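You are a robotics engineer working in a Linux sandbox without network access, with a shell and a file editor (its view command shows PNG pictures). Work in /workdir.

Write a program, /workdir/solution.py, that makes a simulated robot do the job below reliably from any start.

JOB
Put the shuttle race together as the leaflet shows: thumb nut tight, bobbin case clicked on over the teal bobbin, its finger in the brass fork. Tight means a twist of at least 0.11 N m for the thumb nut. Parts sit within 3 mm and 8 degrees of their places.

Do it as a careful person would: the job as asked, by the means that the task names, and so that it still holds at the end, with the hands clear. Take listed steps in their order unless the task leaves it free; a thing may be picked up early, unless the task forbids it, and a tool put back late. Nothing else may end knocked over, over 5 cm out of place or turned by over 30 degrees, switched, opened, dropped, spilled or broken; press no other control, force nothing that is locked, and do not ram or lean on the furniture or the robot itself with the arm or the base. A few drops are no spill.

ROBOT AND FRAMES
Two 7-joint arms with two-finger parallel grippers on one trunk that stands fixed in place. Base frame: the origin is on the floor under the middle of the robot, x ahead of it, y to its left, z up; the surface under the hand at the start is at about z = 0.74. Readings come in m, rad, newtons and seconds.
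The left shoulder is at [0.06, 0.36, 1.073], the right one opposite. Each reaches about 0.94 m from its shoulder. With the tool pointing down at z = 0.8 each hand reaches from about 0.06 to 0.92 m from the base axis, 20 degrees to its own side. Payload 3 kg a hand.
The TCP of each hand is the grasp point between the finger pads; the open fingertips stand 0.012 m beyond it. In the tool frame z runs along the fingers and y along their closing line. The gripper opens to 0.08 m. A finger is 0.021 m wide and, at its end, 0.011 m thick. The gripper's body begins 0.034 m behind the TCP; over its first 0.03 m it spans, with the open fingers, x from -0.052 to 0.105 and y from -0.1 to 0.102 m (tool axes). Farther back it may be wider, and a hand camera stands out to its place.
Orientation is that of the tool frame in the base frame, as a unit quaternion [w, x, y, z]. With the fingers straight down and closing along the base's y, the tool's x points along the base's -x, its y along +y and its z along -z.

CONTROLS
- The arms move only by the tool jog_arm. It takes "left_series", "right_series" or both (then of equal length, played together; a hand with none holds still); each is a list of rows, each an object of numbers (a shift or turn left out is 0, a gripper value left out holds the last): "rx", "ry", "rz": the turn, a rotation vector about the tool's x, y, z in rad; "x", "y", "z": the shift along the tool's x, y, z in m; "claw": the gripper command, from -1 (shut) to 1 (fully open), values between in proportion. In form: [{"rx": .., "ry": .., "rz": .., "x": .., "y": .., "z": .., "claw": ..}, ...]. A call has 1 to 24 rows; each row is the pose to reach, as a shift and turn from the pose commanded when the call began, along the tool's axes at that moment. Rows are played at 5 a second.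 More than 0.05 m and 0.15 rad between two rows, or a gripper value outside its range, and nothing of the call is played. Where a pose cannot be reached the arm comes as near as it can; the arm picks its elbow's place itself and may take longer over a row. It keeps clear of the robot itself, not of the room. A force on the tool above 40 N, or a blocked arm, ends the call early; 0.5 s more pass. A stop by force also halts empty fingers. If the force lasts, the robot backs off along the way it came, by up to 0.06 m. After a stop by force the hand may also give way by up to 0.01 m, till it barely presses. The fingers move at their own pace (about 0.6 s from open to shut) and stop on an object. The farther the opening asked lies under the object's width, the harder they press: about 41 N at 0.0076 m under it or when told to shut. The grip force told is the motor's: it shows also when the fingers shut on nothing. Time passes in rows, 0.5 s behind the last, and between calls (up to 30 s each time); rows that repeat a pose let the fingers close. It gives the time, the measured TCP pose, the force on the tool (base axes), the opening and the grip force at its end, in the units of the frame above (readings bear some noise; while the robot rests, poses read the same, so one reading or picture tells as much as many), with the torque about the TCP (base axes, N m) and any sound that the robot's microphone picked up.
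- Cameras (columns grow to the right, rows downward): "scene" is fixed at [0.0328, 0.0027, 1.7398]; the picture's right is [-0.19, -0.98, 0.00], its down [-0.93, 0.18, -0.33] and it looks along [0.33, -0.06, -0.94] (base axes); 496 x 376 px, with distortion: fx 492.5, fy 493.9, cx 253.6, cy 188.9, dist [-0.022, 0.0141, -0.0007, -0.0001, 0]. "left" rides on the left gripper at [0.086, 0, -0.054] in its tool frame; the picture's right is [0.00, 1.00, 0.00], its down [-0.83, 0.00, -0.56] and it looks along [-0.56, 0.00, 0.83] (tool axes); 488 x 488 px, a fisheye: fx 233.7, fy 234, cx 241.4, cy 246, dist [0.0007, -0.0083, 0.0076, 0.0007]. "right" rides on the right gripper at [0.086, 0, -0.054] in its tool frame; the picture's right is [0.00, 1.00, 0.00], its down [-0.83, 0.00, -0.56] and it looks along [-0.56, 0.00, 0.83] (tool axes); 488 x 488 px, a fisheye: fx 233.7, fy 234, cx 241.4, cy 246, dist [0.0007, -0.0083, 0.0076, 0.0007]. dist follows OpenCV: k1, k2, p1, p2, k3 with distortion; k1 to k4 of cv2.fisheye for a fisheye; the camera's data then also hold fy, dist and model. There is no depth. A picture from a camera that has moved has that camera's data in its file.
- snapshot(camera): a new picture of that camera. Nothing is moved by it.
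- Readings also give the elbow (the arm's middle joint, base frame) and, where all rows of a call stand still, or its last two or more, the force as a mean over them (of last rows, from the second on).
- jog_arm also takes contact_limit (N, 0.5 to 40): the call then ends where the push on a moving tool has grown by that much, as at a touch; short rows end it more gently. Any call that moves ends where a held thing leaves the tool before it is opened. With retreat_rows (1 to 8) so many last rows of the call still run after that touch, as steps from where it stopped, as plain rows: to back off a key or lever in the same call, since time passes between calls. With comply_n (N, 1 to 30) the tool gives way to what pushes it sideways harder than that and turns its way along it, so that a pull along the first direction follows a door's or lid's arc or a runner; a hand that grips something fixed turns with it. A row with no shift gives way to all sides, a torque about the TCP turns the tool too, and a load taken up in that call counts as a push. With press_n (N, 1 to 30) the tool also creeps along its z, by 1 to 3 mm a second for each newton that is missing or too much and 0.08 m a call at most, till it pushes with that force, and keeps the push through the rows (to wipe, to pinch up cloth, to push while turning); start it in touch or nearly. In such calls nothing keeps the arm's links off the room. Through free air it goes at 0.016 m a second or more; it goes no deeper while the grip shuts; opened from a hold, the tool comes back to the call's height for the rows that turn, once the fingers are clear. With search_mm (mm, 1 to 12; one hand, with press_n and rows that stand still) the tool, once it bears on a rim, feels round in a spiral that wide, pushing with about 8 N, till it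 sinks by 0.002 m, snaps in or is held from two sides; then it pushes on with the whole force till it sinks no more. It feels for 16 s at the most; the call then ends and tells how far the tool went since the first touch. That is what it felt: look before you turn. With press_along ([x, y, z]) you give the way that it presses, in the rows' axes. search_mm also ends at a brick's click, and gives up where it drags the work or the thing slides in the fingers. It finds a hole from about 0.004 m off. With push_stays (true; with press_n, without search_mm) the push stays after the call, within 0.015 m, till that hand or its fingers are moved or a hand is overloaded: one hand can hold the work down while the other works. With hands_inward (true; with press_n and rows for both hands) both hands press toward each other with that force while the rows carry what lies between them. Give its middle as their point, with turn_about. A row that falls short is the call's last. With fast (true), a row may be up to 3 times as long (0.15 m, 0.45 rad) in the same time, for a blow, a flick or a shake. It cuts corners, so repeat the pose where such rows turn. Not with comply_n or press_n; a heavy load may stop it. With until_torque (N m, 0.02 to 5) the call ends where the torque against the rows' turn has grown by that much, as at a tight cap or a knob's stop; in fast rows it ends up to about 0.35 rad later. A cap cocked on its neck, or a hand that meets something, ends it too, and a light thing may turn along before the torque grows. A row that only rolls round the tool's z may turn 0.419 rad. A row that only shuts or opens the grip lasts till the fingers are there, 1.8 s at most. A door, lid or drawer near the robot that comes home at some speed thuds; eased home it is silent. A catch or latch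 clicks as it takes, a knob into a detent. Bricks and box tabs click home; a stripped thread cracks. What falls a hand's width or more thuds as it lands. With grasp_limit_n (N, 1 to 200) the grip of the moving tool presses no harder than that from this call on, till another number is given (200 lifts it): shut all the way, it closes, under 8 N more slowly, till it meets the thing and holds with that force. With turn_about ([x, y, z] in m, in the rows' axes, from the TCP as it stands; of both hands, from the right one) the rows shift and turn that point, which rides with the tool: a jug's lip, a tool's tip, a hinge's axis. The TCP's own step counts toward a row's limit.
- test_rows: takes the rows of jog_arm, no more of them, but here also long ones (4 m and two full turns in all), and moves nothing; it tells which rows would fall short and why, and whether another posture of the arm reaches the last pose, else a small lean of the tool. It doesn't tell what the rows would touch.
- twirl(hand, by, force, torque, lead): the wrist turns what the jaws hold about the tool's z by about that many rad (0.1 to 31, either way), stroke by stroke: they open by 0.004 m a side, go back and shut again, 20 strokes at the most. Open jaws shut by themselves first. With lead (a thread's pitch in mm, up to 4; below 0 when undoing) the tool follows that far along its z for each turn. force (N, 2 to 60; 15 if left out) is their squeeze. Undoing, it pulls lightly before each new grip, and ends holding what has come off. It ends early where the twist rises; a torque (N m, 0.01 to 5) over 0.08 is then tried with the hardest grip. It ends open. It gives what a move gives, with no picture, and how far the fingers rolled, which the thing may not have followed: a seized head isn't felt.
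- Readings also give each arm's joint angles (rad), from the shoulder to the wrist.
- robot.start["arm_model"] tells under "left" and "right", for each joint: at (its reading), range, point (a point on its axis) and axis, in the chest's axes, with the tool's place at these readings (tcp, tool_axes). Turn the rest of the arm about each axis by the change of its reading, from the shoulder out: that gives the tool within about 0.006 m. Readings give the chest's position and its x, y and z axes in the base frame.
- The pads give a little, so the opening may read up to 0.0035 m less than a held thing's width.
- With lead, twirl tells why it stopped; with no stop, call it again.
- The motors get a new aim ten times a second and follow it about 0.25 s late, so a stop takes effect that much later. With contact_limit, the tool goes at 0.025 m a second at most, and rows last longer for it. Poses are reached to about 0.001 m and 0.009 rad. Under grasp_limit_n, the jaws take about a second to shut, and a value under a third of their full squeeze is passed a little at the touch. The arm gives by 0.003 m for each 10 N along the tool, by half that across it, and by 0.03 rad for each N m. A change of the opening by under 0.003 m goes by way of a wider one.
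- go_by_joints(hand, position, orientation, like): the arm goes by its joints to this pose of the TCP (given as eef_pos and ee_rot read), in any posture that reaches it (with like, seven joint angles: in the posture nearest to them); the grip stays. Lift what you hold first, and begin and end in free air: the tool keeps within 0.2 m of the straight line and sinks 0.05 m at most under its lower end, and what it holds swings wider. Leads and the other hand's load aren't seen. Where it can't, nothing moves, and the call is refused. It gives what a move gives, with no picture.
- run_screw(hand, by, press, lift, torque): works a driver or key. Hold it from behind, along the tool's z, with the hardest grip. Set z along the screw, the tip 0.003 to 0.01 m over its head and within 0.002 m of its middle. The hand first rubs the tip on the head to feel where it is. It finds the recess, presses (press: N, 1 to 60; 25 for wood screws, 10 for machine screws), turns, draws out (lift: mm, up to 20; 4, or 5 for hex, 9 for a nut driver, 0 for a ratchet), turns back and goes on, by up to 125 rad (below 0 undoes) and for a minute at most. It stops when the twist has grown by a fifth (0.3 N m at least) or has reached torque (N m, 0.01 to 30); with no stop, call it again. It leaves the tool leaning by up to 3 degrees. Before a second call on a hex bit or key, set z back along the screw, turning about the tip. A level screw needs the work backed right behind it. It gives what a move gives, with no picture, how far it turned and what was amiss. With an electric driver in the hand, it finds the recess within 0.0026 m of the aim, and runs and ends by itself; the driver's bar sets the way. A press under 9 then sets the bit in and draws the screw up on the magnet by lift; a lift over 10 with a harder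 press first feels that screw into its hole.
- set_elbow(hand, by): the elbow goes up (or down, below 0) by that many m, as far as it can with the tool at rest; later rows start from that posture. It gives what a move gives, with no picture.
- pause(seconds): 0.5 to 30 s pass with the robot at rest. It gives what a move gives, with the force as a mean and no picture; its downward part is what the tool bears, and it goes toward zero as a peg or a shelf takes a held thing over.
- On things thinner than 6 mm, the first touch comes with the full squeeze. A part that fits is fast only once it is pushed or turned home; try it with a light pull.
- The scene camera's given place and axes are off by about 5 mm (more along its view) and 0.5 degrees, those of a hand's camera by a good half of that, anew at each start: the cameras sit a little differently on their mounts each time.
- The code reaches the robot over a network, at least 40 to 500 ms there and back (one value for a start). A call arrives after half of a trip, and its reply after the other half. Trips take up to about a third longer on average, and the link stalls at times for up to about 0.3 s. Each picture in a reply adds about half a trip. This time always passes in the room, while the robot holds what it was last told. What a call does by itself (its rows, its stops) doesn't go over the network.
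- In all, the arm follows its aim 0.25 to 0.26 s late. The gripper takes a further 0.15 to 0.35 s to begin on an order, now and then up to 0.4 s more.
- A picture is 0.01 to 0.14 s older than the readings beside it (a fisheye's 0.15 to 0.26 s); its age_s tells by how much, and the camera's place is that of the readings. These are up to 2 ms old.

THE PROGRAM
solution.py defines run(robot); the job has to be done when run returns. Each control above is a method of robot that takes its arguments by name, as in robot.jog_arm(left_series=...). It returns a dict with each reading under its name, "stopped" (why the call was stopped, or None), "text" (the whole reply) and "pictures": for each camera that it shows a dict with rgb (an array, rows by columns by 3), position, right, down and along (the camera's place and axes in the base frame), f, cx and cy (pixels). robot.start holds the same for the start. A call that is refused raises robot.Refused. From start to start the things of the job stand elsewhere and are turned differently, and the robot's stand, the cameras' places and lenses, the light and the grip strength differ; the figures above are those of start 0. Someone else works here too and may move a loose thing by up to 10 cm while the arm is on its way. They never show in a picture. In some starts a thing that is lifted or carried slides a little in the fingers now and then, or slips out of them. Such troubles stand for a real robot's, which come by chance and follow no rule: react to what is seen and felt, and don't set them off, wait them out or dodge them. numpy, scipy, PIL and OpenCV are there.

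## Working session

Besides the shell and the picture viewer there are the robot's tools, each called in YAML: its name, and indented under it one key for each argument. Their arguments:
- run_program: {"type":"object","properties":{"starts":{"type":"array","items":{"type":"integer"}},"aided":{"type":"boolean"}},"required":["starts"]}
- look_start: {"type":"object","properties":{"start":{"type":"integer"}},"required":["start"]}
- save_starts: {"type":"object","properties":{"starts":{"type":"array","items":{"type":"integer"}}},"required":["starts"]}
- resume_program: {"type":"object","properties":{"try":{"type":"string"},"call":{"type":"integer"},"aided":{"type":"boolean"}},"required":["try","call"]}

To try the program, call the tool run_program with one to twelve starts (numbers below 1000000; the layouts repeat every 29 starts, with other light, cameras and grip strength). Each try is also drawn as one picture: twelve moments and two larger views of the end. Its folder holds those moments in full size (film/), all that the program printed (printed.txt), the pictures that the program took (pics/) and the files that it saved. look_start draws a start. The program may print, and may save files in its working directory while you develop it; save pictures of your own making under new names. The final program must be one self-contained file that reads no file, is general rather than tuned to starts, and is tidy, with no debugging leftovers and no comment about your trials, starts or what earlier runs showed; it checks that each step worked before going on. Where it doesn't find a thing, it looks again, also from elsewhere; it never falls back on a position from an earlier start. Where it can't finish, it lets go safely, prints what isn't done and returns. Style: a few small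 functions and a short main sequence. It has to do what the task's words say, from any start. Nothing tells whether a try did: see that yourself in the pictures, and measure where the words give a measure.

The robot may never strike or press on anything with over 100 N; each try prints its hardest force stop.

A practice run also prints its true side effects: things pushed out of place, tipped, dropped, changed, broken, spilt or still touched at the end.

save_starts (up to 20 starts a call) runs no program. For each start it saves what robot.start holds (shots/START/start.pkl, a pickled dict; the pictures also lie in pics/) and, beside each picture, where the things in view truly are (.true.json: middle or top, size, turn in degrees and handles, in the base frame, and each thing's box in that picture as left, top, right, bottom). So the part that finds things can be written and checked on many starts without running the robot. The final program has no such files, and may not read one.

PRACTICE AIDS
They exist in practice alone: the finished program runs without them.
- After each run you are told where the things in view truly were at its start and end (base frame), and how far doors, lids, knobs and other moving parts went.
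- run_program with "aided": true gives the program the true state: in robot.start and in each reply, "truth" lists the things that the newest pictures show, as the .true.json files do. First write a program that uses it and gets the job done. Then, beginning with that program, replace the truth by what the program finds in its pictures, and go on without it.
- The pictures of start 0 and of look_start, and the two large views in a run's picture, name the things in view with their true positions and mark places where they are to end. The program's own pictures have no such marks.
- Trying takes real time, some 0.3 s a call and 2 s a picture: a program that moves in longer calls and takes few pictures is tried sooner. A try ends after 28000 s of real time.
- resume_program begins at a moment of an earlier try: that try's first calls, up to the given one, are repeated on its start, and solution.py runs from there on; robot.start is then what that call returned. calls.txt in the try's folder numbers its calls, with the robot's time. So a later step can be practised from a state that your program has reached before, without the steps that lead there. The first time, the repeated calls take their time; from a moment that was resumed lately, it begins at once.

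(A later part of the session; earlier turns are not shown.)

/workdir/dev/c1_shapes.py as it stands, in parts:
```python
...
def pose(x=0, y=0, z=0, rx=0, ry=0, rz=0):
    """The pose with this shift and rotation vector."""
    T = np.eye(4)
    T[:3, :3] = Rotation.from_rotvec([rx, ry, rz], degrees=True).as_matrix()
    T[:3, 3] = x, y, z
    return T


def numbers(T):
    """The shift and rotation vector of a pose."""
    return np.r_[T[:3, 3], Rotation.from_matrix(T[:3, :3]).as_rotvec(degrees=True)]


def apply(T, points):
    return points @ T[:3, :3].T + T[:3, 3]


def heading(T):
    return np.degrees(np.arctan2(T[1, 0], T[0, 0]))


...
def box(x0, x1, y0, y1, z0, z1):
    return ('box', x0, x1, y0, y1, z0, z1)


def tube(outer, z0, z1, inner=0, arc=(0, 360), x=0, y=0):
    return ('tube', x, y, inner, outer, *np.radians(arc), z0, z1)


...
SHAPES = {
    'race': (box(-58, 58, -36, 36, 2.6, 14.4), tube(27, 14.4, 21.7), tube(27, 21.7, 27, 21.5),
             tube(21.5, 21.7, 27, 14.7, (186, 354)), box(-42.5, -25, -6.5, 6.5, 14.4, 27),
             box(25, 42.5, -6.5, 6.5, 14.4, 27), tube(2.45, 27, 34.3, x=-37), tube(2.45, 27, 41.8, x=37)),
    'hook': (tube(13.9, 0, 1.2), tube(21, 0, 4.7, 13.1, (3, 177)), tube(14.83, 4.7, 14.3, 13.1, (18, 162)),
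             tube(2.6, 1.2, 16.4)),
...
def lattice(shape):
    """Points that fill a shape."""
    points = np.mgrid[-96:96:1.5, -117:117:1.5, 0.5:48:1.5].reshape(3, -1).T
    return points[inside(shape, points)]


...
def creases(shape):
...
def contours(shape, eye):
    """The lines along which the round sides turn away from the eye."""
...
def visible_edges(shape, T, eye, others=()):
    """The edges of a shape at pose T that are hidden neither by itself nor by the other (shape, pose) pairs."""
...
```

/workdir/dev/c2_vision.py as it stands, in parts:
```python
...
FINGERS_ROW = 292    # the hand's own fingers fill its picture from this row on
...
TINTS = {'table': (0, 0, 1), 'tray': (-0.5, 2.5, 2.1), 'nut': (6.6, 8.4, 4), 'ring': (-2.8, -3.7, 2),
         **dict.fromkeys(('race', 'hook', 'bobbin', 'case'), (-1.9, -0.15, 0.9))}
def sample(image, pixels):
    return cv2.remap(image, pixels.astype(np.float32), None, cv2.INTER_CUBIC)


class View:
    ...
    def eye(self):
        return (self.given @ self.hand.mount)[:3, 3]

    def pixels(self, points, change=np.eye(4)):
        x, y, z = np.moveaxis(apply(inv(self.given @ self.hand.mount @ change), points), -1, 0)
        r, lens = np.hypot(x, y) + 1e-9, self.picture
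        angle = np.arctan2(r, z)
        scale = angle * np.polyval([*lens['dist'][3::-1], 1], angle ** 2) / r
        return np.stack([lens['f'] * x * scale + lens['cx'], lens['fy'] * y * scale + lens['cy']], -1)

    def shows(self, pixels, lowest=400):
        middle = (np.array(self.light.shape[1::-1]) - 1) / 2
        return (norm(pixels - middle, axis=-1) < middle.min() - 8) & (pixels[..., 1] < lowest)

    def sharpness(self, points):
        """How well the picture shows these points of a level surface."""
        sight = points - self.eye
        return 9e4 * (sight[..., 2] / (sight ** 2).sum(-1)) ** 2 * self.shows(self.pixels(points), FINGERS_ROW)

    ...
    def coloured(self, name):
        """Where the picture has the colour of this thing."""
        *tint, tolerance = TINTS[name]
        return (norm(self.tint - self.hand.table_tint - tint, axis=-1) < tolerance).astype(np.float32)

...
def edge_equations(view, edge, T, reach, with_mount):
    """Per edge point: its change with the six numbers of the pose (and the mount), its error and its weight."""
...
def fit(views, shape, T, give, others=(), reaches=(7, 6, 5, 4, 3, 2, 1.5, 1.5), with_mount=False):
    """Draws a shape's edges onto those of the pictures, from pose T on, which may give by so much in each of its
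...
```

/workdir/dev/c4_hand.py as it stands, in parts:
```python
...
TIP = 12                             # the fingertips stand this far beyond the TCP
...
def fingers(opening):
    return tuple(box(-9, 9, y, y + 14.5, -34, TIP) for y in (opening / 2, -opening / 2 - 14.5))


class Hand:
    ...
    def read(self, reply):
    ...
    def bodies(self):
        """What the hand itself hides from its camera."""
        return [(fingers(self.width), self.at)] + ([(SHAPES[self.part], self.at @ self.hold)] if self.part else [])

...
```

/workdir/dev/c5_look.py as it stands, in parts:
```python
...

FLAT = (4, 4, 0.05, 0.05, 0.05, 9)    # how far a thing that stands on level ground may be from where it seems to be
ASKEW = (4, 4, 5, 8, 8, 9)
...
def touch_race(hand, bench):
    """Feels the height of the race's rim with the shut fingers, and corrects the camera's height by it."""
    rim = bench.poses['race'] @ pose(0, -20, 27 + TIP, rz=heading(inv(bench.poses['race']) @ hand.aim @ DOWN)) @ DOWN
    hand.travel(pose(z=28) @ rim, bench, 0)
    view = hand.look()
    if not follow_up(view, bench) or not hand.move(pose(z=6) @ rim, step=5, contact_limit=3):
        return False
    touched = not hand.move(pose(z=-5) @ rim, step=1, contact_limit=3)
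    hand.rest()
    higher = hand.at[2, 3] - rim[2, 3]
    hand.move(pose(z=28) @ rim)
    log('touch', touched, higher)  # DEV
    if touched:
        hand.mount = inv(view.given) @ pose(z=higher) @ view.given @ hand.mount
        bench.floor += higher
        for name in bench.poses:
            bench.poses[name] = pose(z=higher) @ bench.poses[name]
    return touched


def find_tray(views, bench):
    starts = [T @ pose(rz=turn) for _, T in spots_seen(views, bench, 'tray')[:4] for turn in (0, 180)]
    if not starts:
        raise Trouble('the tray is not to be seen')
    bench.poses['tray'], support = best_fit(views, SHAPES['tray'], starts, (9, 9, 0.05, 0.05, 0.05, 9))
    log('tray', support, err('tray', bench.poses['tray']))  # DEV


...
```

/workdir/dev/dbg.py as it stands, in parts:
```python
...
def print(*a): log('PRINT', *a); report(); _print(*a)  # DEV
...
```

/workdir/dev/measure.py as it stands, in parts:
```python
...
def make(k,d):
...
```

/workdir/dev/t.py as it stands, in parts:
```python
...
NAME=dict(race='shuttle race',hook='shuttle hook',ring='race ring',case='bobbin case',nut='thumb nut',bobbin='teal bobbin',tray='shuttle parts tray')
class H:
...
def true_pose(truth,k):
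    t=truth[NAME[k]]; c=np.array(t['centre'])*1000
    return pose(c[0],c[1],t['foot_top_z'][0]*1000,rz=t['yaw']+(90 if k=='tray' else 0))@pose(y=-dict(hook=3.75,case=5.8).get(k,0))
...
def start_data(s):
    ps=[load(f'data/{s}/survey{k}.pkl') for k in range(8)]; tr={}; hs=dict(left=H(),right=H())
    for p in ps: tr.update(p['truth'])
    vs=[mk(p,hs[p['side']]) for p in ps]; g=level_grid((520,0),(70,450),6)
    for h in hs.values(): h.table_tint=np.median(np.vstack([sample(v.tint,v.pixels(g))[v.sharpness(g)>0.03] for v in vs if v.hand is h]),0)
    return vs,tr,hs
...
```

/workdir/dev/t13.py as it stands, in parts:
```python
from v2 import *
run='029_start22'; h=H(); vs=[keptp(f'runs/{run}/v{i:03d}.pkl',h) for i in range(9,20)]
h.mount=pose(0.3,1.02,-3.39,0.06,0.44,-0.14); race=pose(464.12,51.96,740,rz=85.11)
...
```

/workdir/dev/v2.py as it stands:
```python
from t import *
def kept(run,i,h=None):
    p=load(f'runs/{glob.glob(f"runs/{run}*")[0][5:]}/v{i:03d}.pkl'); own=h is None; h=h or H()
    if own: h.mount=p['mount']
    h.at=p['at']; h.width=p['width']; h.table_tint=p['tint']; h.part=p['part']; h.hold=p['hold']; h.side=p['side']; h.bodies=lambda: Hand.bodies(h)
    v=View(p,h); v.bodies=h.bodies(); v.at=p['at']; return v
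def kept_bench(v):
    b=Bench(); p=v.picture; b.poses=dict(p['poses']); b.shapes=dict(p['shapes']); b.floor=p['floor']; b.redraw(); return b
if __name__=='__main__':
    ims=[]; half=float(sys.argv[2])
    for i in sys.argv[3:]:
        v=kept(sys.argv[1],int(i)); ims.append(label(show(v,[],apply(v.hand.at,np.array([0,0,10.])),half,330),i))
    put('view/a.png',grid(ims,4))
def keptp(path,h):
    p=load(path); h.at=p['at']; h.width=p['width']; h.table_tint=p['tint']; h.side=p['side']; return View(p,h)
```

View /workdir/view/a.png

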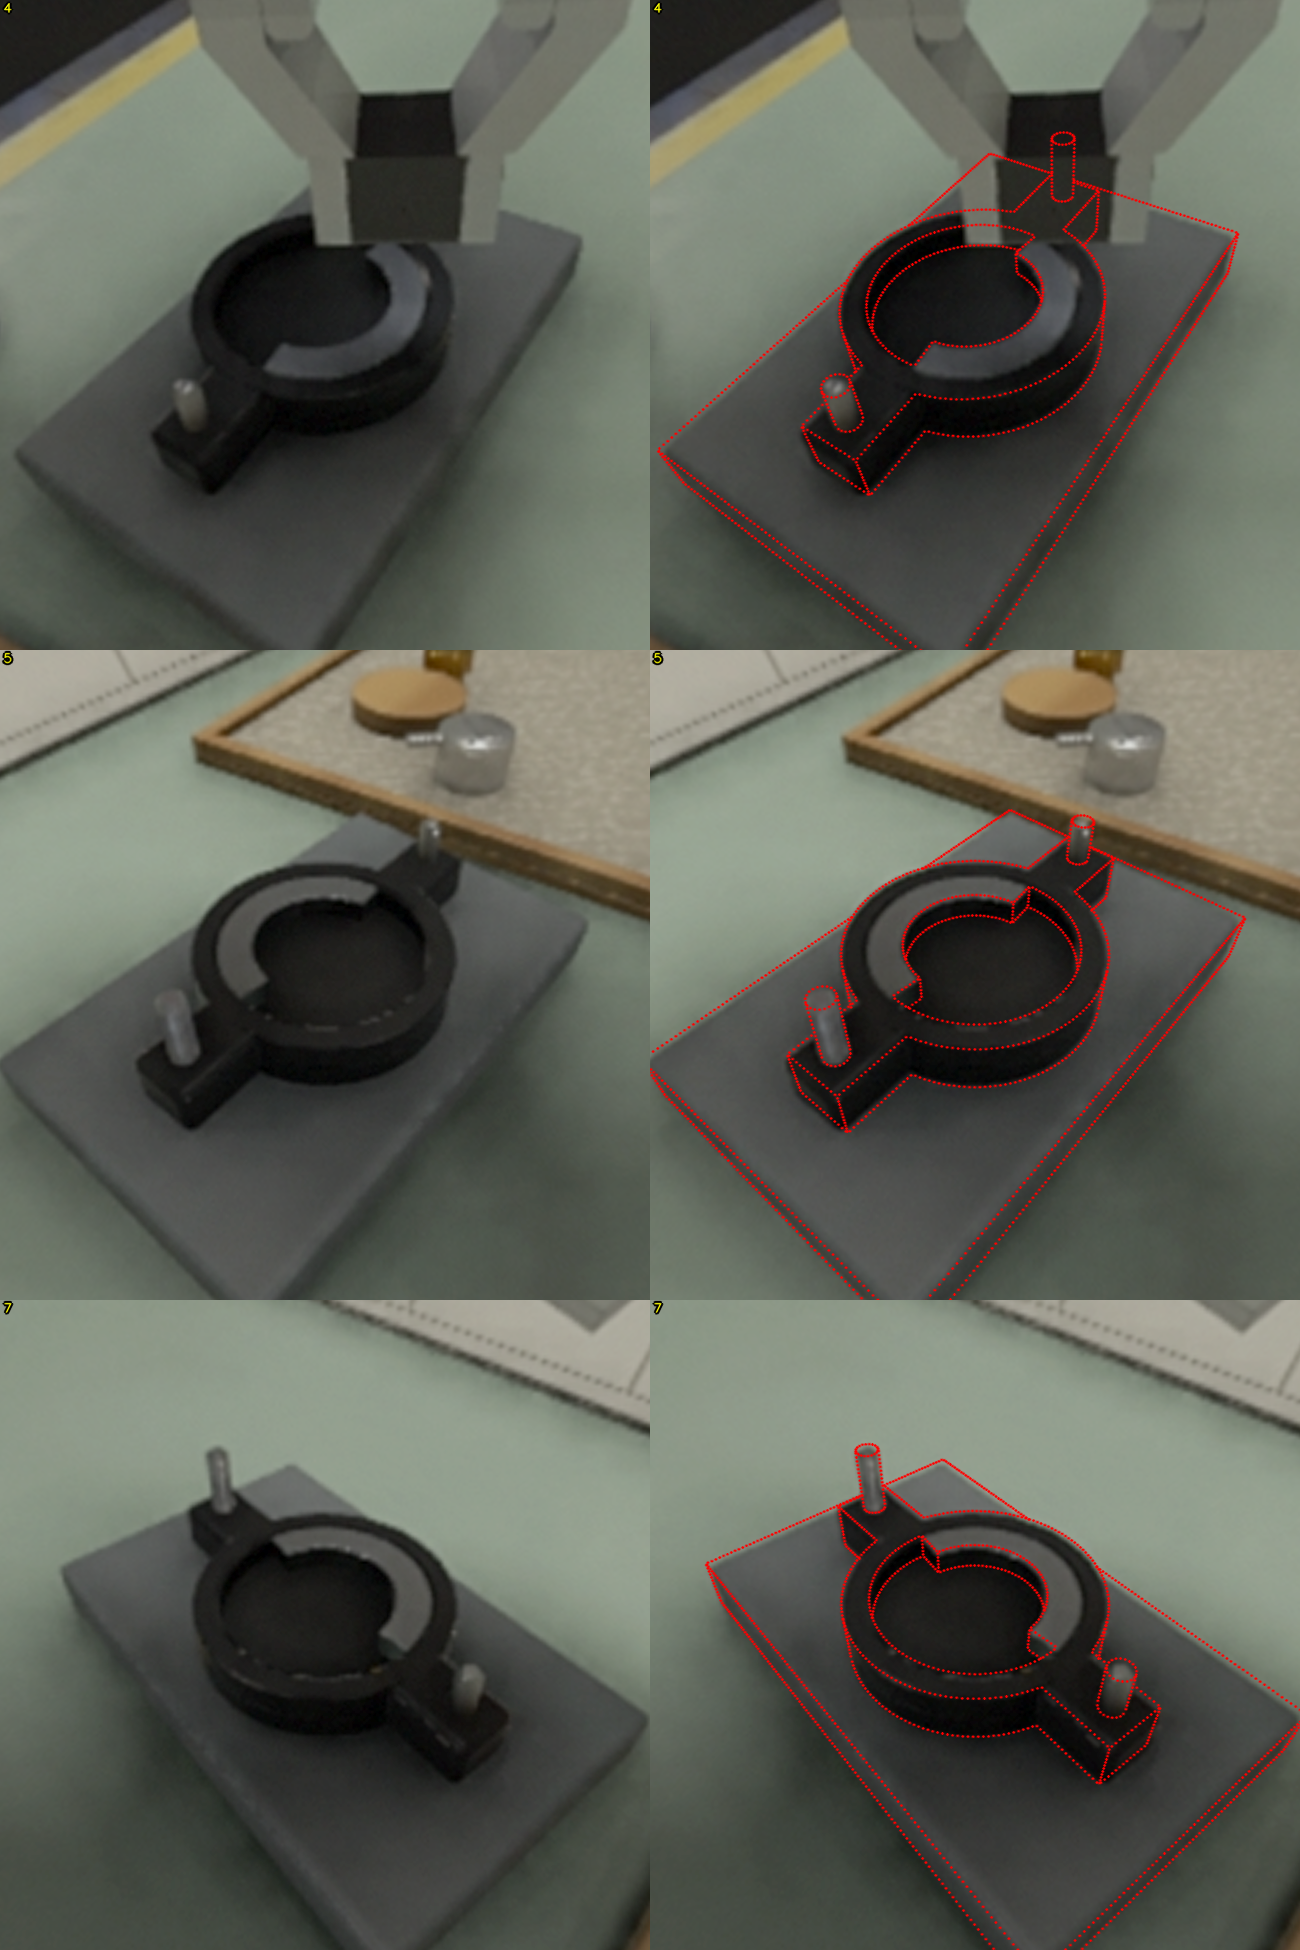

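```bash
cd /workdir && ls data/3 data/4; sed -n 1,98p dev/collect.py
```

```text
data/3:
bobbin.pkl
case.pkl
hook.pkl
nut.pkl
race.pkl
ring.pkl
survey0.pkl
survey1.pkl
survey2.pkl
survey3.pkl
survey4.pkl
survey5.pkl
survey6.pkl
survey7.pkl

data/4:
bobbin.pkl
case.pkl
hook.pkl
nut.pkl
race.pkl
ring.pkl
survey0.pkl
survey1.pkl
survey2.pkl
survey3.pkl
survey4.pkl
survey5.pkl
survey6.pkl
survey7.pkl
import numpy as np, cv2, pickle, json
from scipy.spatial.transform import Rotation as Rot

CAM_POS = np.array([0.086, 0, -0.054])
DOWN = np.diag([-1.0, 1.0, -1.0])

def rz(a): return Rot.from_rotvec([0, 0, a]).as_matrix()
def ry(a): return Rot.from_rotvec([0, a, 0]).as_matrix()
def rx(a): return Rot.from_rotvec([a, 0, 0]).as_matrix()
def quat(R):
    q = Rot.from_matrix(R).as_quat(); return [float(q[3]), *map(float, q[:3])]
def mat(q): return Rot.from_quat([q[1], q[2], q[3], q[0]]).as_matrix()

class Arm:
    def __init__(s, robot, side):
        s.robot, s.side = robot, side
        s.take(robot.start)
    def take(s, r):
        s.r = r
        s.p = np.array(r[s.side + '_eef_pos']); s.R = mat(r[s.side + '_ee_rot'])
        s.w = r[s.side + '_gripper_width']; s.F = np.array(r[s.side + '_wrist_force'])
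        return r
    def go(s, p, R, **k):
        return s.take(s.robot.go_by_joints(hand=s.side, position=[float(v) for v in p], orientation=quat(R), **k))
    def rows(s, p, R, step=0.04, turn=0.14, claw=None):
        d = s.R.T @ (np.array(p) - s.p); rv = Rot.from_matrix(s.R.T @ R).as_rotvec()
        n = int(max(1, np.ceil(np.linalg.norm(d) / step), np.ceil(np.linalg.norm(rv) / turn)))
        out = []
        for i in range(1, n + 1):
            row = dict(zip(['x', 'y', 'z', 'rx', 'ry', 'rz'], map(float, np.r_[d, rv] * i / n)))
            if claw is not None: row['claw'] = claw
            out.append(row)
        return out
    def jog(s, rows, **k):
        return s.take(s.robot.jog_arm(**{s.side + '_series': rows}, **k))
    def move(s, p, R=None, step=0.04, claw=None, **k):
        R = s.R if R is None else R
        rows = s.rows(p, R, step, claw=claw)
        while len(rows) > 24:
            s.jog(rows[:20], **k); rows = s.rows(p, R, step, claw=claw)
        return s.jog(rows, **k)
    def snap(s):
        r = s.robot.snapshot(camera=s.side); s.last = r; return r['pictures'][s.side]

def save(name, pic, **extra):
    cv2.imwrite(name + '.png', pic['rgb'][:, :, ::-1])
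    pickle.dump(dict(pic, **extra), open(name + '.pkl', 'wb'))

def hull():
    pts = [[x, y, z] for x in (-0.052, 0.035) for y in np.linspace(-0.102, 0.102, 7) for z in (-0.034, -0.1)]
    pts += [[0.11, y, -0.034] for y in (-0.02, 0.02)] + [[x, y, 0.012] for x in (-0.01, 0.01) for y in (-0.055, 0.055)]
    return np.array(pts)

def clearance(T, p, R):
    P = hull() @ R.T + p; d = [1.0]
    for n, t in T.items():
        if n == 'leaflet':
            q = (P - np.r_[t['centre'][:2], 0.74]) @ rz(np.radians(t['yaw'] + 90))
            front = -(q[:, 0] + 0.0965) * 0.87 + q[:, 2] * 0.5
            d.append(np.maximum(front, np.abs(q[:, 1]) - 0.21).min())
        elif 'corners' in t:
            d.append(np.maximum(np.linalg.norm(P[:, :2] - t['centre'][:2], axis=1) - 0.1, P[:, 2] - t['top_z']).min())
    return min(d)

def run(robot):
    T = {t['name']: t for t in robot.start['truth']}
    A = Arm(robot, 'right'); L = Arm(robot, 'left')
    def snap(arm, name):
        robot.pause(seconds=0.5)
        pic = arm.snap(); T.update({t['name']: t for t in arm.last['truth']})
        pickle.dump(dict(pic, truth=dict(T), side=arm.side, tcp=arm.p, R=arm.R), open(name + '.pkl', 'wb'))
    def go(arm, p, R):
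        half = Rot.from_matrix(R @ arm.R.T).as_rotvec()
        yaw = lambda R: np.arctan2(-R[1, 0], -R[0, 0])
        if abs(yaw(R) - yaw(arm.R)) > 2.5: arm.move((arm.p + p) / 2, rz((yaw(R) + yaw(arm.R)) / 2) @ DOWN)
        arm.move(p, R)
    k = 0
    for arm in (A, L): arm.move(np.r_[arm.p[:2], 1.06])
    A.move([0.45, -0.5, 1.06])
    for arm, sg in ((L, 1), (A, -1)):
        for x, y, z, tilt in [(0.52, 0.34, 1.08, 0), (0.52, 0.11, 1.08, 0), (0.32, 0.11, 0.97, 10), (0.32, 0.34, 0.97, 10)]:
            R = ry(np.radians(tilt)) @ DOWN
            arm.move(np.array([x, sg * y, z]) - R @ CAM_POS, R); snap(arm, f'survey{k}'); k += 1
        if arm is L: arm.move([0.3, 0.6, 1.05], DOWN)
    for name in ['shuttle race', 'shuttle hook', 'race ring', 'bobbin case', 'thumb nut', 'teal bobbin']:
        for again in range(2):
            c = np.array(T[name]['centre']); bearing = np.arctan2(c[1] + 0.36, c[0] - 0.06)
            best = []
            for dy in np.radians(np.arange(-135, 136, 15)):
                R = rz(bearing + dy) @ DOWN; p = np.r_[c[:2], 0.87] - R @ CAM_POS
                far = np.hypot(p[0] - 0.06, p[1] + 0.36)
                best.append((min(clearance(T, p, R), 0.03) - 0.003 * abs(dy) - max(0, far - 0.76), p, R))
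            s, p, R = max(best, key=lambda b: b[0])
            if not again:
                A.move(np.r_[A.p[:2], 0.9]); go(A, np.array([0.42, A.p[1], 0.93]), A.R); go(A, np.array([0.42, p[1], 0.93]), R)
            A.move(np.r_[p[:2], 0.88], R); A.move(p, R); snap(A, name.split()[1])
            if np.linalg.norm(np.array(T[name]['centre']) - c) < 0.005: break
            print('  moved', c, T[name]['centre'])
```

```bash
cd /workdir && cat > dev/refit.py <<'E'
from v2 import *
from scipy.spatial import cKDTree
log=lambda *a:None
def refit(make,p0,sigma,groups,iters=5,reach=(2.5,2,1.5,1.5,1.5)):
    """groups: list of [views, T, give, others-per-view fn]"""
    names=list(p0); p=np.array([p0[k] for k in names],float); s=np.array([sigma.get(k,0.5) for k in names]); first=p.copy()
    for it in range(iters):
        S=make(**dict(zip(names,p))); Sp=[make(**dict(zip(names,p+0.02*e))) for e in np.eye(len(p))]
        A=np.diag(1/s**2); b=-(p-first)/s**2; sup=[]
        for g in groups:
            views,T,give=g
            T,su=fit(views,S,T,give,views[-1].bodies,reaches=(3,2,1.5,1.5)); g[1]=T; sup.append(su)
            J=[];E=[];W=[]
            for v in views:
                e=visible_edges(S,T,v.eye,v.bodies)
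                if len(e)<5: continue
                ch,er,w,sh=edge_equations(v,e,T,reach[it],False)
                px=v.pixels(apply(T,e[:,:3])); t=v.pixels(apply(T,e[:,:3]+e[:,3:]))-px; n=t[:,::-1]*[1,-1]/(norm(t,axis=1)[:,None]+1e-9)
                cols=[]
                for Q in Sp:
                    q=np.vstack([creases(Q),contours(Q,apply(inv(T),v.eye))]); d,i=cKDTree(q).query(e)
                    dd=((v.pixels(apply(T,q[i,:3]))-px)*n).sum(1)/0.02; dd[abs(dd)>8]=0; cols.append(dd)
                J.append(np.c_[np.array(cols).T,ch[:,:6]]); E.append(er); W.append(w/(1+(er/(0.3*reach[it]))**2))
            J,E,W=np.vstack(J),np.concatenate(E),np.concatenate(W); k=len(p)
            N=J.T@(J*W[:,None]); r=J.T@(W*E); D=N[k:,k:]+np.diag(1/np.array(give)**2)
            A+=N[:k,:k]-N[:k,k:]@np.linalg.solve(D,N[k:,:k]); b+=r[:k]-N[:k,k:]@np.linalg.solve(D,r[k:])
        p=p+np.linalg.solve(A,b); print(it,'support',np.mean(sup).round(3),flush=True)
    print({k:round(float(x),2) for k,x in zip(names,p)}); return dict(zip(names,p))
def race(bx,by,b0,b1,R,fl,top,ri,di,lx,ly,pr,pin,stud):
    return (box(-bx,bx,-by,by,b0,b1), tube(R,b1,fl), tube(R,fl,top,ri), tube(ri,fl,top,di,(186,354)), box(-lx,-25,-ly,ly,b1,top), box(25,lx,-ly,ly,b1,top), tube(pr,top,pin,x=-37), tube(pr,top,stud,x=37))
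if __name__=='__main__':
    hs={}
    for run,m,T in ('029_start2',pose(-2.2,-0.04,4.78,-0.26,0,-0.07),pose(481.04,12.13,740,rz=160.41)),('029_start22',pose(0.3,1.02,-3.39,0.06,0.44,-0.14),pose(464.12,51.96,740,rz=85.11)):
        h=H(); h.mount=m; vs=[]
        for i in range(9,20):
            v=keptp(f'runs/{run}/v{i:03d}.pkl',h); v.bodies=[(fingers(h.width),h.at)]; vs.append(v)
        hs[run]=[vs[:4]+vs[5:],T,FLAT]
    p=dict(bx=58,by=36,b0=3,b1=14.8,R=27,fl=22,top=27.4,ri=21.5,di=14.7,lx=42.5,ly=6.5,pr=2.45,pin=35,stud=42.2)
    for rep in range(3):
        p=refit(race,p,{},list(hs.values()),3)
        for run,g in hs.items():
            g[1],s=fit(g[0],race(**p),g[1],FLAT,reaches=(2,2,1.5,1.5),with_mount=True); print(run,numbers(g[0][0].hand.mount),numbers(g[1]),s)
    for run,g in hs.items():
        print(fit(g[0],race(**p),g[1],(4,4,4,1,1,9),reaches=(2,2,1.5,1.5),with_mount=True)[0][:3,3])
        for v in g[0]:
            T,s=fit([v],race(**p),g[1],(4,4,4,.05,.05,9)); print(round(s,2),v.given[:3,:3].T@(T-g[1])[:3,3])
E
time python3 dev/refit.py
```

```text
0 support 0.493
1 support 0.503
2 support 0.504
{'bx': 57.9, 'by': 35.88, 'b0': 3.27, 'b1': 14.93, 'R': 27.03, 'fl': 22.29, 'top': 27.37, 'ri': 21.49, 'di': 14.69, 'lx': 42.85, 'ly': 6.64, 'pr': 2.39, 'pin': 34.84, 'stud': 41.82}
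029_start2 [-2.02 -0.21  4.85 -0.33 -0.04 -0.18] [481.07  12.15 739.87  -0.07   0.09 160.49] 0.501507072124742
029_start22 [ 0.4   0.81 -3.31 -0.01  0.44 -0.22] [464.14  51.97 739.95   0.02  -0.01  85.2 ] 0.5190627753083108
0 support 0.51
1 support 0.513
2 support 0.513
{'bx': 57.83, 'by': 35.83, 'b0': 3.25, 'b1': 15.03, 'R': 27.02, 'fl': 22.41, 'top': 27.4, 'ri': 21.46, 'di': 14.68, 'lx': 43.17, 'ly': 6.63, 'pr': 2.39, 'pin': 34.74, 'stud': 41.69}
029_start2 [-1.98 -0.27  4.96 -0.34 -0.06 -0.18] [481.08  12.15 739.81  -0.08   0.12 160.48] 0.5070231105779485
029_start22 [ 0.42  0.69 -3.25 -0.06  0.43 -0.24] [464.15  51.98 739.9    0.02  -0.03  85.22] 0.5248059315007514
0 support 0.516
1 support 0.516
2 support 0.516
{'bx': 57.78, 'by': 35.79, 'b0': 3.27, 'b1': 15.09, 'R': 27.01, 'fl': 22.49, 'top': 27.42, 'ri': 21.43, 'di': 14.67, 'lx': 43.25, 'ly': 6.62, 'pr': 2.39, 'pin': 34.72, 'stud': 41.59}
029_start2 [-1.97 -0.31  5.03 -0.34 -0.07 -0.17] [481.08  12.15 739.75  -0.08   0.13 160.47] 0.509436761888579
029_start22 [ 0.42  0.62 -3.2  -0.07  0.43 -0.24] [464.16  51.99 739.85   0.02  -0.04  85.22] 0.5261862724659545
[481.08  12.15 739.7 ]
0.6 [ 0.07 -0.29 -0.04]
0.54 [-0.09  0.11 -0.11]
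0.64 [-0.1  -0.14  0.02]
0.48 [-0.01 -0.11  0.14]
0.46 [-0.12 -0.    0.24]
0.58 [-0.06  0.12  0.  ]
0.43 [ 0.17 -0.12  0.41]
0.62 [ 0.06  0.11 -0.17]
0.42 [ 0.21 -0.19  0.78]
0.64 [-0.06  0.04 -0.27]
[464.16  51.99 739.82]
0.57 [-0.28 -0.09  0.21]
0.61 [ 0.27 -0.14  0.3 ]
0.71 [-0.13  0.02  0.03]
0.43 [ 0.06 -0.22 -0.13]
0.47 [ 0.24 -0.02  0.4 ]
0.65 [-0.11 -0.07 -0.19]
0.49 [ 0.12 -0.23  0.3 ]
0.66 [-0.18  0.2  -0.08]
0.47 [ 0.3  -0.04  0.02]
0.67 [ 0.17  0.08 -0.32]
real	0m49.551s
user	0m51.143s
sys	0m0.452s
```

```bash
cd /workdir && python3 - <<'E'
import re
s=open('dev/c1_shapes.py').read()
s=s.replace("""(box(-58, 58, -36, 36, 2.6, 14.4), tube(27, 14.4, 21.7), tube(27, 21.7, 27, 21.5),
             tube(21.5, 21.7, 27, 14.7, (186, 354)), box(-42.5, -25, -6.5, 6.5, 14.4, 27),
             box(25, 42.5, -6.5, 6.5, 14.4, 27), tube(2.45, 27, 34.3, x=-37), tube(2.45, 27, 41.8, x=37)),""",
"""(box(-57.9, 57.9, -35.9, 35.9, 3.1, 14.9), tube(27, 14.9, 22.2), tube(27, 22.2, 27.3, 21.5),
             tube(21.5, 22.2, 27.3, 14.7, (186, 354)), box(-43, -25, -6.6, 6.6, 14.9, 27.3),
             box(25, 43, -6.6, 6.6, 14.9, 27.3), tube(2.4, 27.3, 35, x=-37), tube(2.4, 27.3, 42, x=37)),""")
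open('dev/c1_shapes.py','w').write(s)
s=open('dev/c5_look.py').read()
s=s.replace("FLAT = (4, 4, 0.05, 0.05, 0.05, 9)  ","FLAT = (4, 4, 0.005, 0.005, 0.005, 9)").replace("(9, 9, 0.05, 0.05, 0.05, 9)","(9, 9, *FLAT[2:])")
s=s.replace("pose(0, -20, 27 + TIP,","pose(0, -20, 28 + TIP,")
open('dev/c5_look.py','w').write(s)
E
cat > dev/t14.py <<'E'
from refit import *
h=H(); V={i:kept('028',i,h) for i in range(9,82)}; h.mount=pose(-1.6,2.06,-2.99,-0.19,0.06,0.01)
R=pose(480.88,12.55,740,rz=160.3)
for _ in range(4): R,s=fit([V[i] for i in (9,10,11,12)],SHAPES['race'],R,FLAT,reaches=(3,2,2,1.5,1.5),with_mount=True)
print(numbers(h.mount),numbers(R),s)
def hook(r0,h0,R,h1,ri,rw,hw,rp,hp): return (tube(r0,0,h0),tube(R,0,h1,ri,(3,177)),tube(rw,h1,hw,ri,(18,162)),tube(rp,h0,hp))
def bobbin(R,r,t,h,ri): return (tube(R,0,t,ri),tube(r,t,h-t,ri),tube(R,h-t,h,ri))
def ring(R,ri,t,rl,rh,w,f0,f1,y0,y1,h): return (tube(R,0,t,ri),tube(rl,0,t,rh,x=37),tube(rl,0,t,rh,x=-37),box(24,33,-w,w,0,t),box(-33,-24,-w,w,0,t),box(f0,f1,y0,y1,t,h),box(-f1,-f0,y0,y1,t,h))
def nut(r0,h0,r1,h1,r2,h2,ri): return (tube(r0,0,h0,ri),tube(r1,h0,h1,ri),tube(r2,h1,h2,ri))
def case(R,h,w,L,f0,f1,lx,ly,lh): return (tube(R,0,14,10.8),tube(R,14,h),box(-w,w,11,L,f0,f1),box(-lx,lx,-ly,ly,h,lh))
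P0=dict(hook=dict(r0=13.9,h0=1.2,R=21,h1=4.7,ri=13.1,rw=14.83,hw=14.3,rp=2.6,hp=16.4),bobbin=dict(R=10.25,r=9.7,t=.6,h=11,ri=3),
 ring=dict(R=26.9,ri=16.5,t=4.2,rl=6.9,rh=3,w=4.9,f0=2.9,f1=6.9,y0=18.2,y1=23.9,h=12.15),nut=dict(r0=8.5,h0=1.7,r1=6.7,h1=6,r2=9.6,h2=15.4,ri=2.75),
 case=dict(R=12.3,h=16.5,w=1.5,L=23.8,f0=13.4,f1=16.3,lx=9.5,ly=2.8,lh=18.4))
if __name__=='__main__':
  for name,sets in dict(hook=[(14,15,16,17)],bobbin=[(34,35,36,37)],ring=[(39,40,41,42)],nut=[(44,45,46,47),(55,56,57,58)],case=[(77,78,79,80)]).items():
    gs=[]
    for s in sets:
        T=V[s[2]].picture['poses'][name].copy(); T=pose(*T[:2,3],740,rz=heading(T)); gs.append([[V[i] for i in s[:3]],T,FLAT])
    print(name); p=refit(globals()[name],P0[name],{},gs,4)
    for s,g in zip(sets,gs):
        v=V[s[3]]; Told=V[s[2]].picture['poses'][name]; T=v.at@v.picture['hold']@inv(Told)@g[1]
        for S in SHAPES[name],globals()[name](**p):
            U,su=fit([v],S,T,(0.8,0.8,3,3,3,3),v.bodies[:1]); print('   in hand',round(su,2),v.at[:3,:3].T@(U-T)[:3,3],numbers(inv(T)@U)[3:])
E
time python3 dev/t14.py
```

```text
[-1.62  2.15 -3.25 -0.24  0.06  0.04] [480.91  12.57 740.    -0.     0.   160.25] 0.6520367582931761
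hook
0 support 0.479
1 support 0.561
2 support 0.58
3 support 0.582
{'r0': 13.71, 'h0': 2.05, 'R': 20.99, 'h1': 5.2, 'ri': 13.03, 'rw': 14.9, 'hw': 14.92, 'rp': 2.76, 'hp': 16.22}
   in hand 0.44 [ 0.57 -0.2  -0.73] [0.21 0.72 1.3 ]
   in hand 0.5 [ 0.65 -0.32 -0.25] [0.01 0.7  0.97]
bobbin
0 support 0.517
1 support 0.68
2 support 0.688
3 support 0.587
{'R': 10.19, 'r': 9.1, 't': 0.27, 'h': 11.61, 'ri': 3.0}
   in hand 0.63 [-0.9  -0.02 -0.48] [-0.08  0.46  0.02]
   in hand 0.65 [-0.48 -0.17 -0.24] [-0.35 -0.14 -0.  ]
ring
0 support 0.602
1 support 0.628
2 support 0.629
3 support 0.632
{'R': 26.83, 'ri': 16.51, 't': 4.53, 'rl': 6.76, 'rh': 3.0, 'w': 4.76, 'f0': 2.93, 'f1': 6.92, 'y0': 18.3, 'y1': 23.81, 'h': 12.41}
   in hand 0.71 [-0.59 -0.18 -0.89] [0.06 0.08 0.12]
   in hand 0.71 [-0.56 -0.16 -0.69] [0.16 0.1  0.16]
nut
0 support 0.501
1 support 0.549
2 support 0.561
3 support 0.569
{'r0': 8.52, 'h0': 0.59, 'r1': 6.54, 'h1': 6.03, 'r2': 9.79, 'h2': 15.35, 'ri': 2.74}
   in hand 0.58 [ 1.   -0.02 -1.08] [-1.73  1.29  0.01]
   in hand 0.52 [ 0.07 -0.05 -0.56] [-1.71  1.42  0.  ]
   in hand 0.63 [ 0.88  0.01 -1.13] [0.51 1.82 0.  ]
   in hand 0.57 [ 0.68 -0.03 -0.97] [ 0.62  2.36 -0.01]
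case
0 support 0.466
1 support 0.511
2 support 0.523
3 support 0.524
{'R': 12.29, 'h': 16.77, 'w': 1.64, 'L': 23.93, 'f0': 13.44, 'f1': 16.4, 'lx': 9.35, 'ly': 2.62, 'lh': 18.73}
   in hand 0.58 [ 0.39  0.01 -0.87] [ 0.11 -0.25 -0.88]
   in hand 0.6 [-0.12  0.02 -0.21] [ 0.   -0.28 -0.45]
real	0m15.984s
user	0m15.101s
sys	0m1.230s
```

```bash
cd /workdir && cat dev/t10.py; cat > dev/t15.py <<'E'
from t import *
out=[]
for s in range(0,29):
    vs,tr,hs=start_data(s); row=[]
    for k in 'bobbin','case','hook':
        if NAME[k] not in tr: continue
        T=true_pose(tr,k); P=apply(T,lattice(SHAPES['bobbin'])); best=[]
        for v in vs:
            if v.sharpness(T[:3,3])<0.1: continue
            t=sample(v.tint,v.pixels(P)[None])[0]-v.hand.table_tint
            best.append((np.mean(t[:,1]<-3),np.median(t[np.argsort(t[:,1])[:len(t)//8]],0)))
        b=max(best,key=lambda b:b[0]); row.append(f'{k} {b[0]:.2f} {b[1]}')
    print(s,*row)
E
python3 dev/t15.py
```

```text
from t import *
from multiprocessing import Pool
def one(s):
    vs,tr,hs=start_data(s); b=Bench(); t0=time.time()
    b.poses['tray']=spots_seen(vs,b,'tray')[0][1]; b.map_tall_things(vs); rs=spots_seen(vs,b,'race'); b.poses['race']=rs[0][1]; b.redraw(); t1=time.time(); b.take_stock(vs); t2=time.time()
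    out=f'{s} t {t1-t0:.0f} {t2-t1:.0f} race {rs[0][0]:.2f}/{rs[1][0] if len(rs)>1 else 0:.2f} '
    for k in NAME:
        T=true_pose(tr,k)
        out+=f'{k} {apart(T,b.poses[k]):.0f}'+(f'/{wrap(heading(T)-heading(b.poses[k])):.0f} ' if k=='tray' else ' ') if k in b.poses else k+' none '
    t=tr['leaflet']; L=pose(*np.array(t['centre'][:2])*1000,TABLE,rz=t['yaw']+90); q=np.array([(-96+h*.577,y,h) for h in (45,70,100,150,200) for y in range(-210,211,10)]); P=apply(L,q)
    d=b.read(b.tall,P)-P[:,2]; out+=f'leaflet margin min {d.min():.0f} med {np.median(d):.0f}'
    im=np.dstack([b.near*3,b.near,b.room]).clip(0,255).astype(np.uint8)[::-4,::-4]
    return out,label(np.ascontiguousarray(im),str(s))
if __name__=='__main__':
    with Pool(2) as P: R=P.map(one,[int(a) for a in sys.argv[1:]] or range(29))
    print('\n'.join(r[0] for r in R)); put('view/a.png',grid([r[1] for r in R[:20]],4))
0 bobbin 0.24 [ 9.06 -4.81] case 0.00 [-1.98 -0.5 ] hook 0.00 [-1.92  0.09]
1 bobbin 0.00 [-1.7   0.02] case 0.00 [-1.67 -0.67] hook 0.00 [-1.4 -0. ]
2 bobbin 0.00 [ 1.48 -0.75] case 0.00 [-1.71 -0.12] hook 0.00 [-0.59 -0.06]
3 bobbin 0.00 [ 0.5  -0.38] case 0.00 [-2.02 -0.5 ] hook 0.00 [-1.81  0.24]
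4 bobbin 0.22 [ 9.93 -5.5 ] case 0.00 [-0.92 -0.19] hook 0.00 [-0.27  0.07]
5 bobbin 0.00 [-1.56 -0.01] case 0.00 [-1.51 -0.37] hook 0.00 [-1.03  0.08]
6 bobbin 0.00 [ 2.99 -1.46] case 0.00 [ 0.34 -0.05] hook 0.00 [-1.71  0.12]
7 bobbin 0.19 [ 8.32 -4.07] case 0.00 [-1.77 -0.69] hook 0.00 [-1.53 -0.12]
8 bobbin 0.17 [ 8.36 -4.57] case 0.00 [-1.67 -0.7 ] hook 0.00 [-1.2  -0.01]
9 bobbin 0.00 [-1.69 -0.51] case 0.00 [-1.9  -0.38] hook 0.00 [-1.3  -0.08]
10 bobbin 0.00 [ 1.65 -0.97] case 0.00 [-1.72 -0.34] hook 0.00 [-1.07 -0.1 ]
11 bobbin 0.01 [ 4.   -2.48] case 0.00 [-1.66 -0.82] hook 0.00 [-1.22 -0.06]
12 bobbin 0.21 [ 6.7  -4.44] case 0.00 [-1.21 -0.17] hook 0.00 [-1.53 -0.06]
13 bobbin 0.00 [ 2.64 -1.39] case 0.00 [-1.67  0.34] hook 0.00 [-1.65 -0.04]
14 bobbin 0.00 [-0.13 -1.11] case 0.00 [-1.64 -0.26] hook 0.00 [-1.83  0.07]
15 bobbin 0.00 [ 5.2  -2.52] case 0.00 [-1.79  0.12] hook 0.00 [-1.89  0.05]
16 bobbin 0.18 [ 8.14 -4.21] case 0.00 [-2.05 -0.53] hook 0.00 [-1.35 -0.16]
17 bobbin 0.00 [ 2.99 -1.35] case 0.00 [-1.8  -0.25] hook 0.00 [-1.17  0.07]
18 bobbin 0.17 [ 8.33 -3.94] case 0.00 [-1.75 -0.44] hook 0.00 [-0.89  0.05]
19 bobbin 0.20 [ 7.71 -4.37] case 0.00 [-1.75  0.34] hook 0.00 [-1.87  0.32]
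20 bobbin 0.00 [ 0.11 -0.07] case 0.00 [-1.55 -0.04] hook 0.00 [-1.6   0.07]
21 bobbin 0.00 [ 3.5  -1.46] case 0.00 [-1.77 -1.14] hook 0.00 [-1.35  0.12]
22 bobbin 0.09 [ 6.89 -3.99] case 0.00 [-2.21 -0.38] hook 0.00 [-1.62 -0.11]
23 bobbin 0.09 [ 7.22 -3.61] case 0.00 [-1.94 -1.12] hook 0.00 [-1.33  0.02]
24 bobbin 0.00 [ 1.75 -0.86] case 0.00 [-1.78 -0.13] hook 0.00 [-1.9   0.15]
25 bobbin 0.01 [ 3.58 -2.02] case 0.00 [0.32 0.04] hook 0.00 [-1.81 -0.32]
26 bobbin 0.00 [ 4.51 -1.83] case 0.00 [-1.26 -0.24] hook 0.00 [-1.64  0.1 ]
27 bobbin 0.25 [ 7.64 -4.48] case 0.00 [-1.66 -0.96] hook 0.00 [-1.67 -0.13]
28 bobbin 0.31 [ 8.81 -4.8 ] case 0.00 [-1.83 -0.12] hook 0.00 [-1.36 -0.04]
```

```bash
cd /workdir && cat > dev/t15.py <<'E'
from t import *
TINTS['thread']=(9,-4.5,6)
for s in range(0,29):
    vs,tr,hs=start_data(s); row=[]
    for k in 'bobbin','case','hook':
        if NAME[k] not in tr: continue
        T=true_pose(tr,k)@pose(2,1); P=apply(T,lattice(SHAPES['bobbin'])); best=[]
        for v in vs:
            px=v.pixels(P); best.append((sample(v.coloured('thread'),px[None])[0]*v.shows(px,FINGERS_ROW)).mean())
        row.append(f'{k} {np.sort(best)[::-1][:3]}')
    print(s,*row)
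E
python3 dev/t15.py
```

```text
0 bobbin [0.32 0.   0.  ] case [0. 0. 0.] hook [0. 0. 0.]
1 bobbin [0. 0. 0.] case [0. 0. 0.] hook [0. 0. 0.]
2 bobbin [0. 0. 0.] case [0. 0. 0.] hook [0. 0. 0.]
3 bobbin [0. 0. 0.] case [0. 0. 0.] hook [0. 0. 0.]
4 bobbin [0.36 0.15 0.06] case [0. 0. 0.] hook [0. 0. 0.]
5 bobbin [0. 0. 0.] case [0. 0. 0.] hook [0. 0. 0.]
6 bobbin [0.02 0.01 0.  ] case [0. 0. 0.] hook [0. 0. 0.]
7 bobbin [0.32 0.3  0.01] case [0. 0. 0.] hook [0. 0. 0.]
8 bobbin [0.31 0.   0.  ] case [0. 0. 0.] hook [0. 0. 0.]
9 bobbin [0.02 0.   0.  ] case [0. 0. 0.] hook [0. 0. 0.]
10 bobbin [0.12 0.05 0.04] case [0. 0. 0.] hook [0. 0. 0.]
11 bobbin [0.11 0.   0.  ] case [0. 0. 0.] hook [0. 0. 0.]
12 bobbin [0.33 0.13 0.03] case [0. 0. 0.] hook [0. 0. 0.]
13 bobbin [0. 0. 0.] case [0. 0. 0.] hook [0. 0. 0.]
14 bobbin [0. 0. 0.] case [0. 0. 0.] hook [0. 0. 0.]
15 bobbin [0.17 0.07 0.  ] case [0. 0. 0.] hook [0. 0. 0.]
16 bobbin [0.44 0.36 0.15] case [0. 0. 0.] hook [0. 0. 0.]
17 bobbin [0.1  0.09 0.  ] case [0. 0. 0.] hook [0. 0. 0.]
18 bobbin [0.29 0.   0.  ] case [0. 0. 0.] hook [0. 0. 0.]
19 bobbin [0.27 0.   0.  ] case [0. 0. 0.] hook [0. 0. 0.]
20 bobbin [0.03 0.01 0.  ] case [0. 0. 0.] hook [0. 0. 0.]
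21 bobbin [0.03 0.   0.  ] case [0. 0. 0.] hook [0. 0. 0.]
22 bobbin [0.14 0.   0.  ] case [0. 0. 0.] hook [0. 0. 0.]
23 bobbin [0.13 0.   0.  ] case [0. 0. 0.] hook [0. 0. 0.]
24 bobbin [0.02 0.   0.  ] case [0. 0. 0.] hook [0. 0. 0.]
25 bobbin [0.12 0.07 0.  ] case [0. 0. 0.] hook [0. 0. 0.]
26 bobbin [0.13 0.   0.  ] case [0. 0. 0.] hook [0. 0. 0.]
27 bobbin [0.37 0.   0.  ] case [0. 0. 0.] hook [0. 0. 0.]
28 bobbin [0.45 0.   0.  ] case [0. 0. 0.] hook [0. 0. 0.]
```

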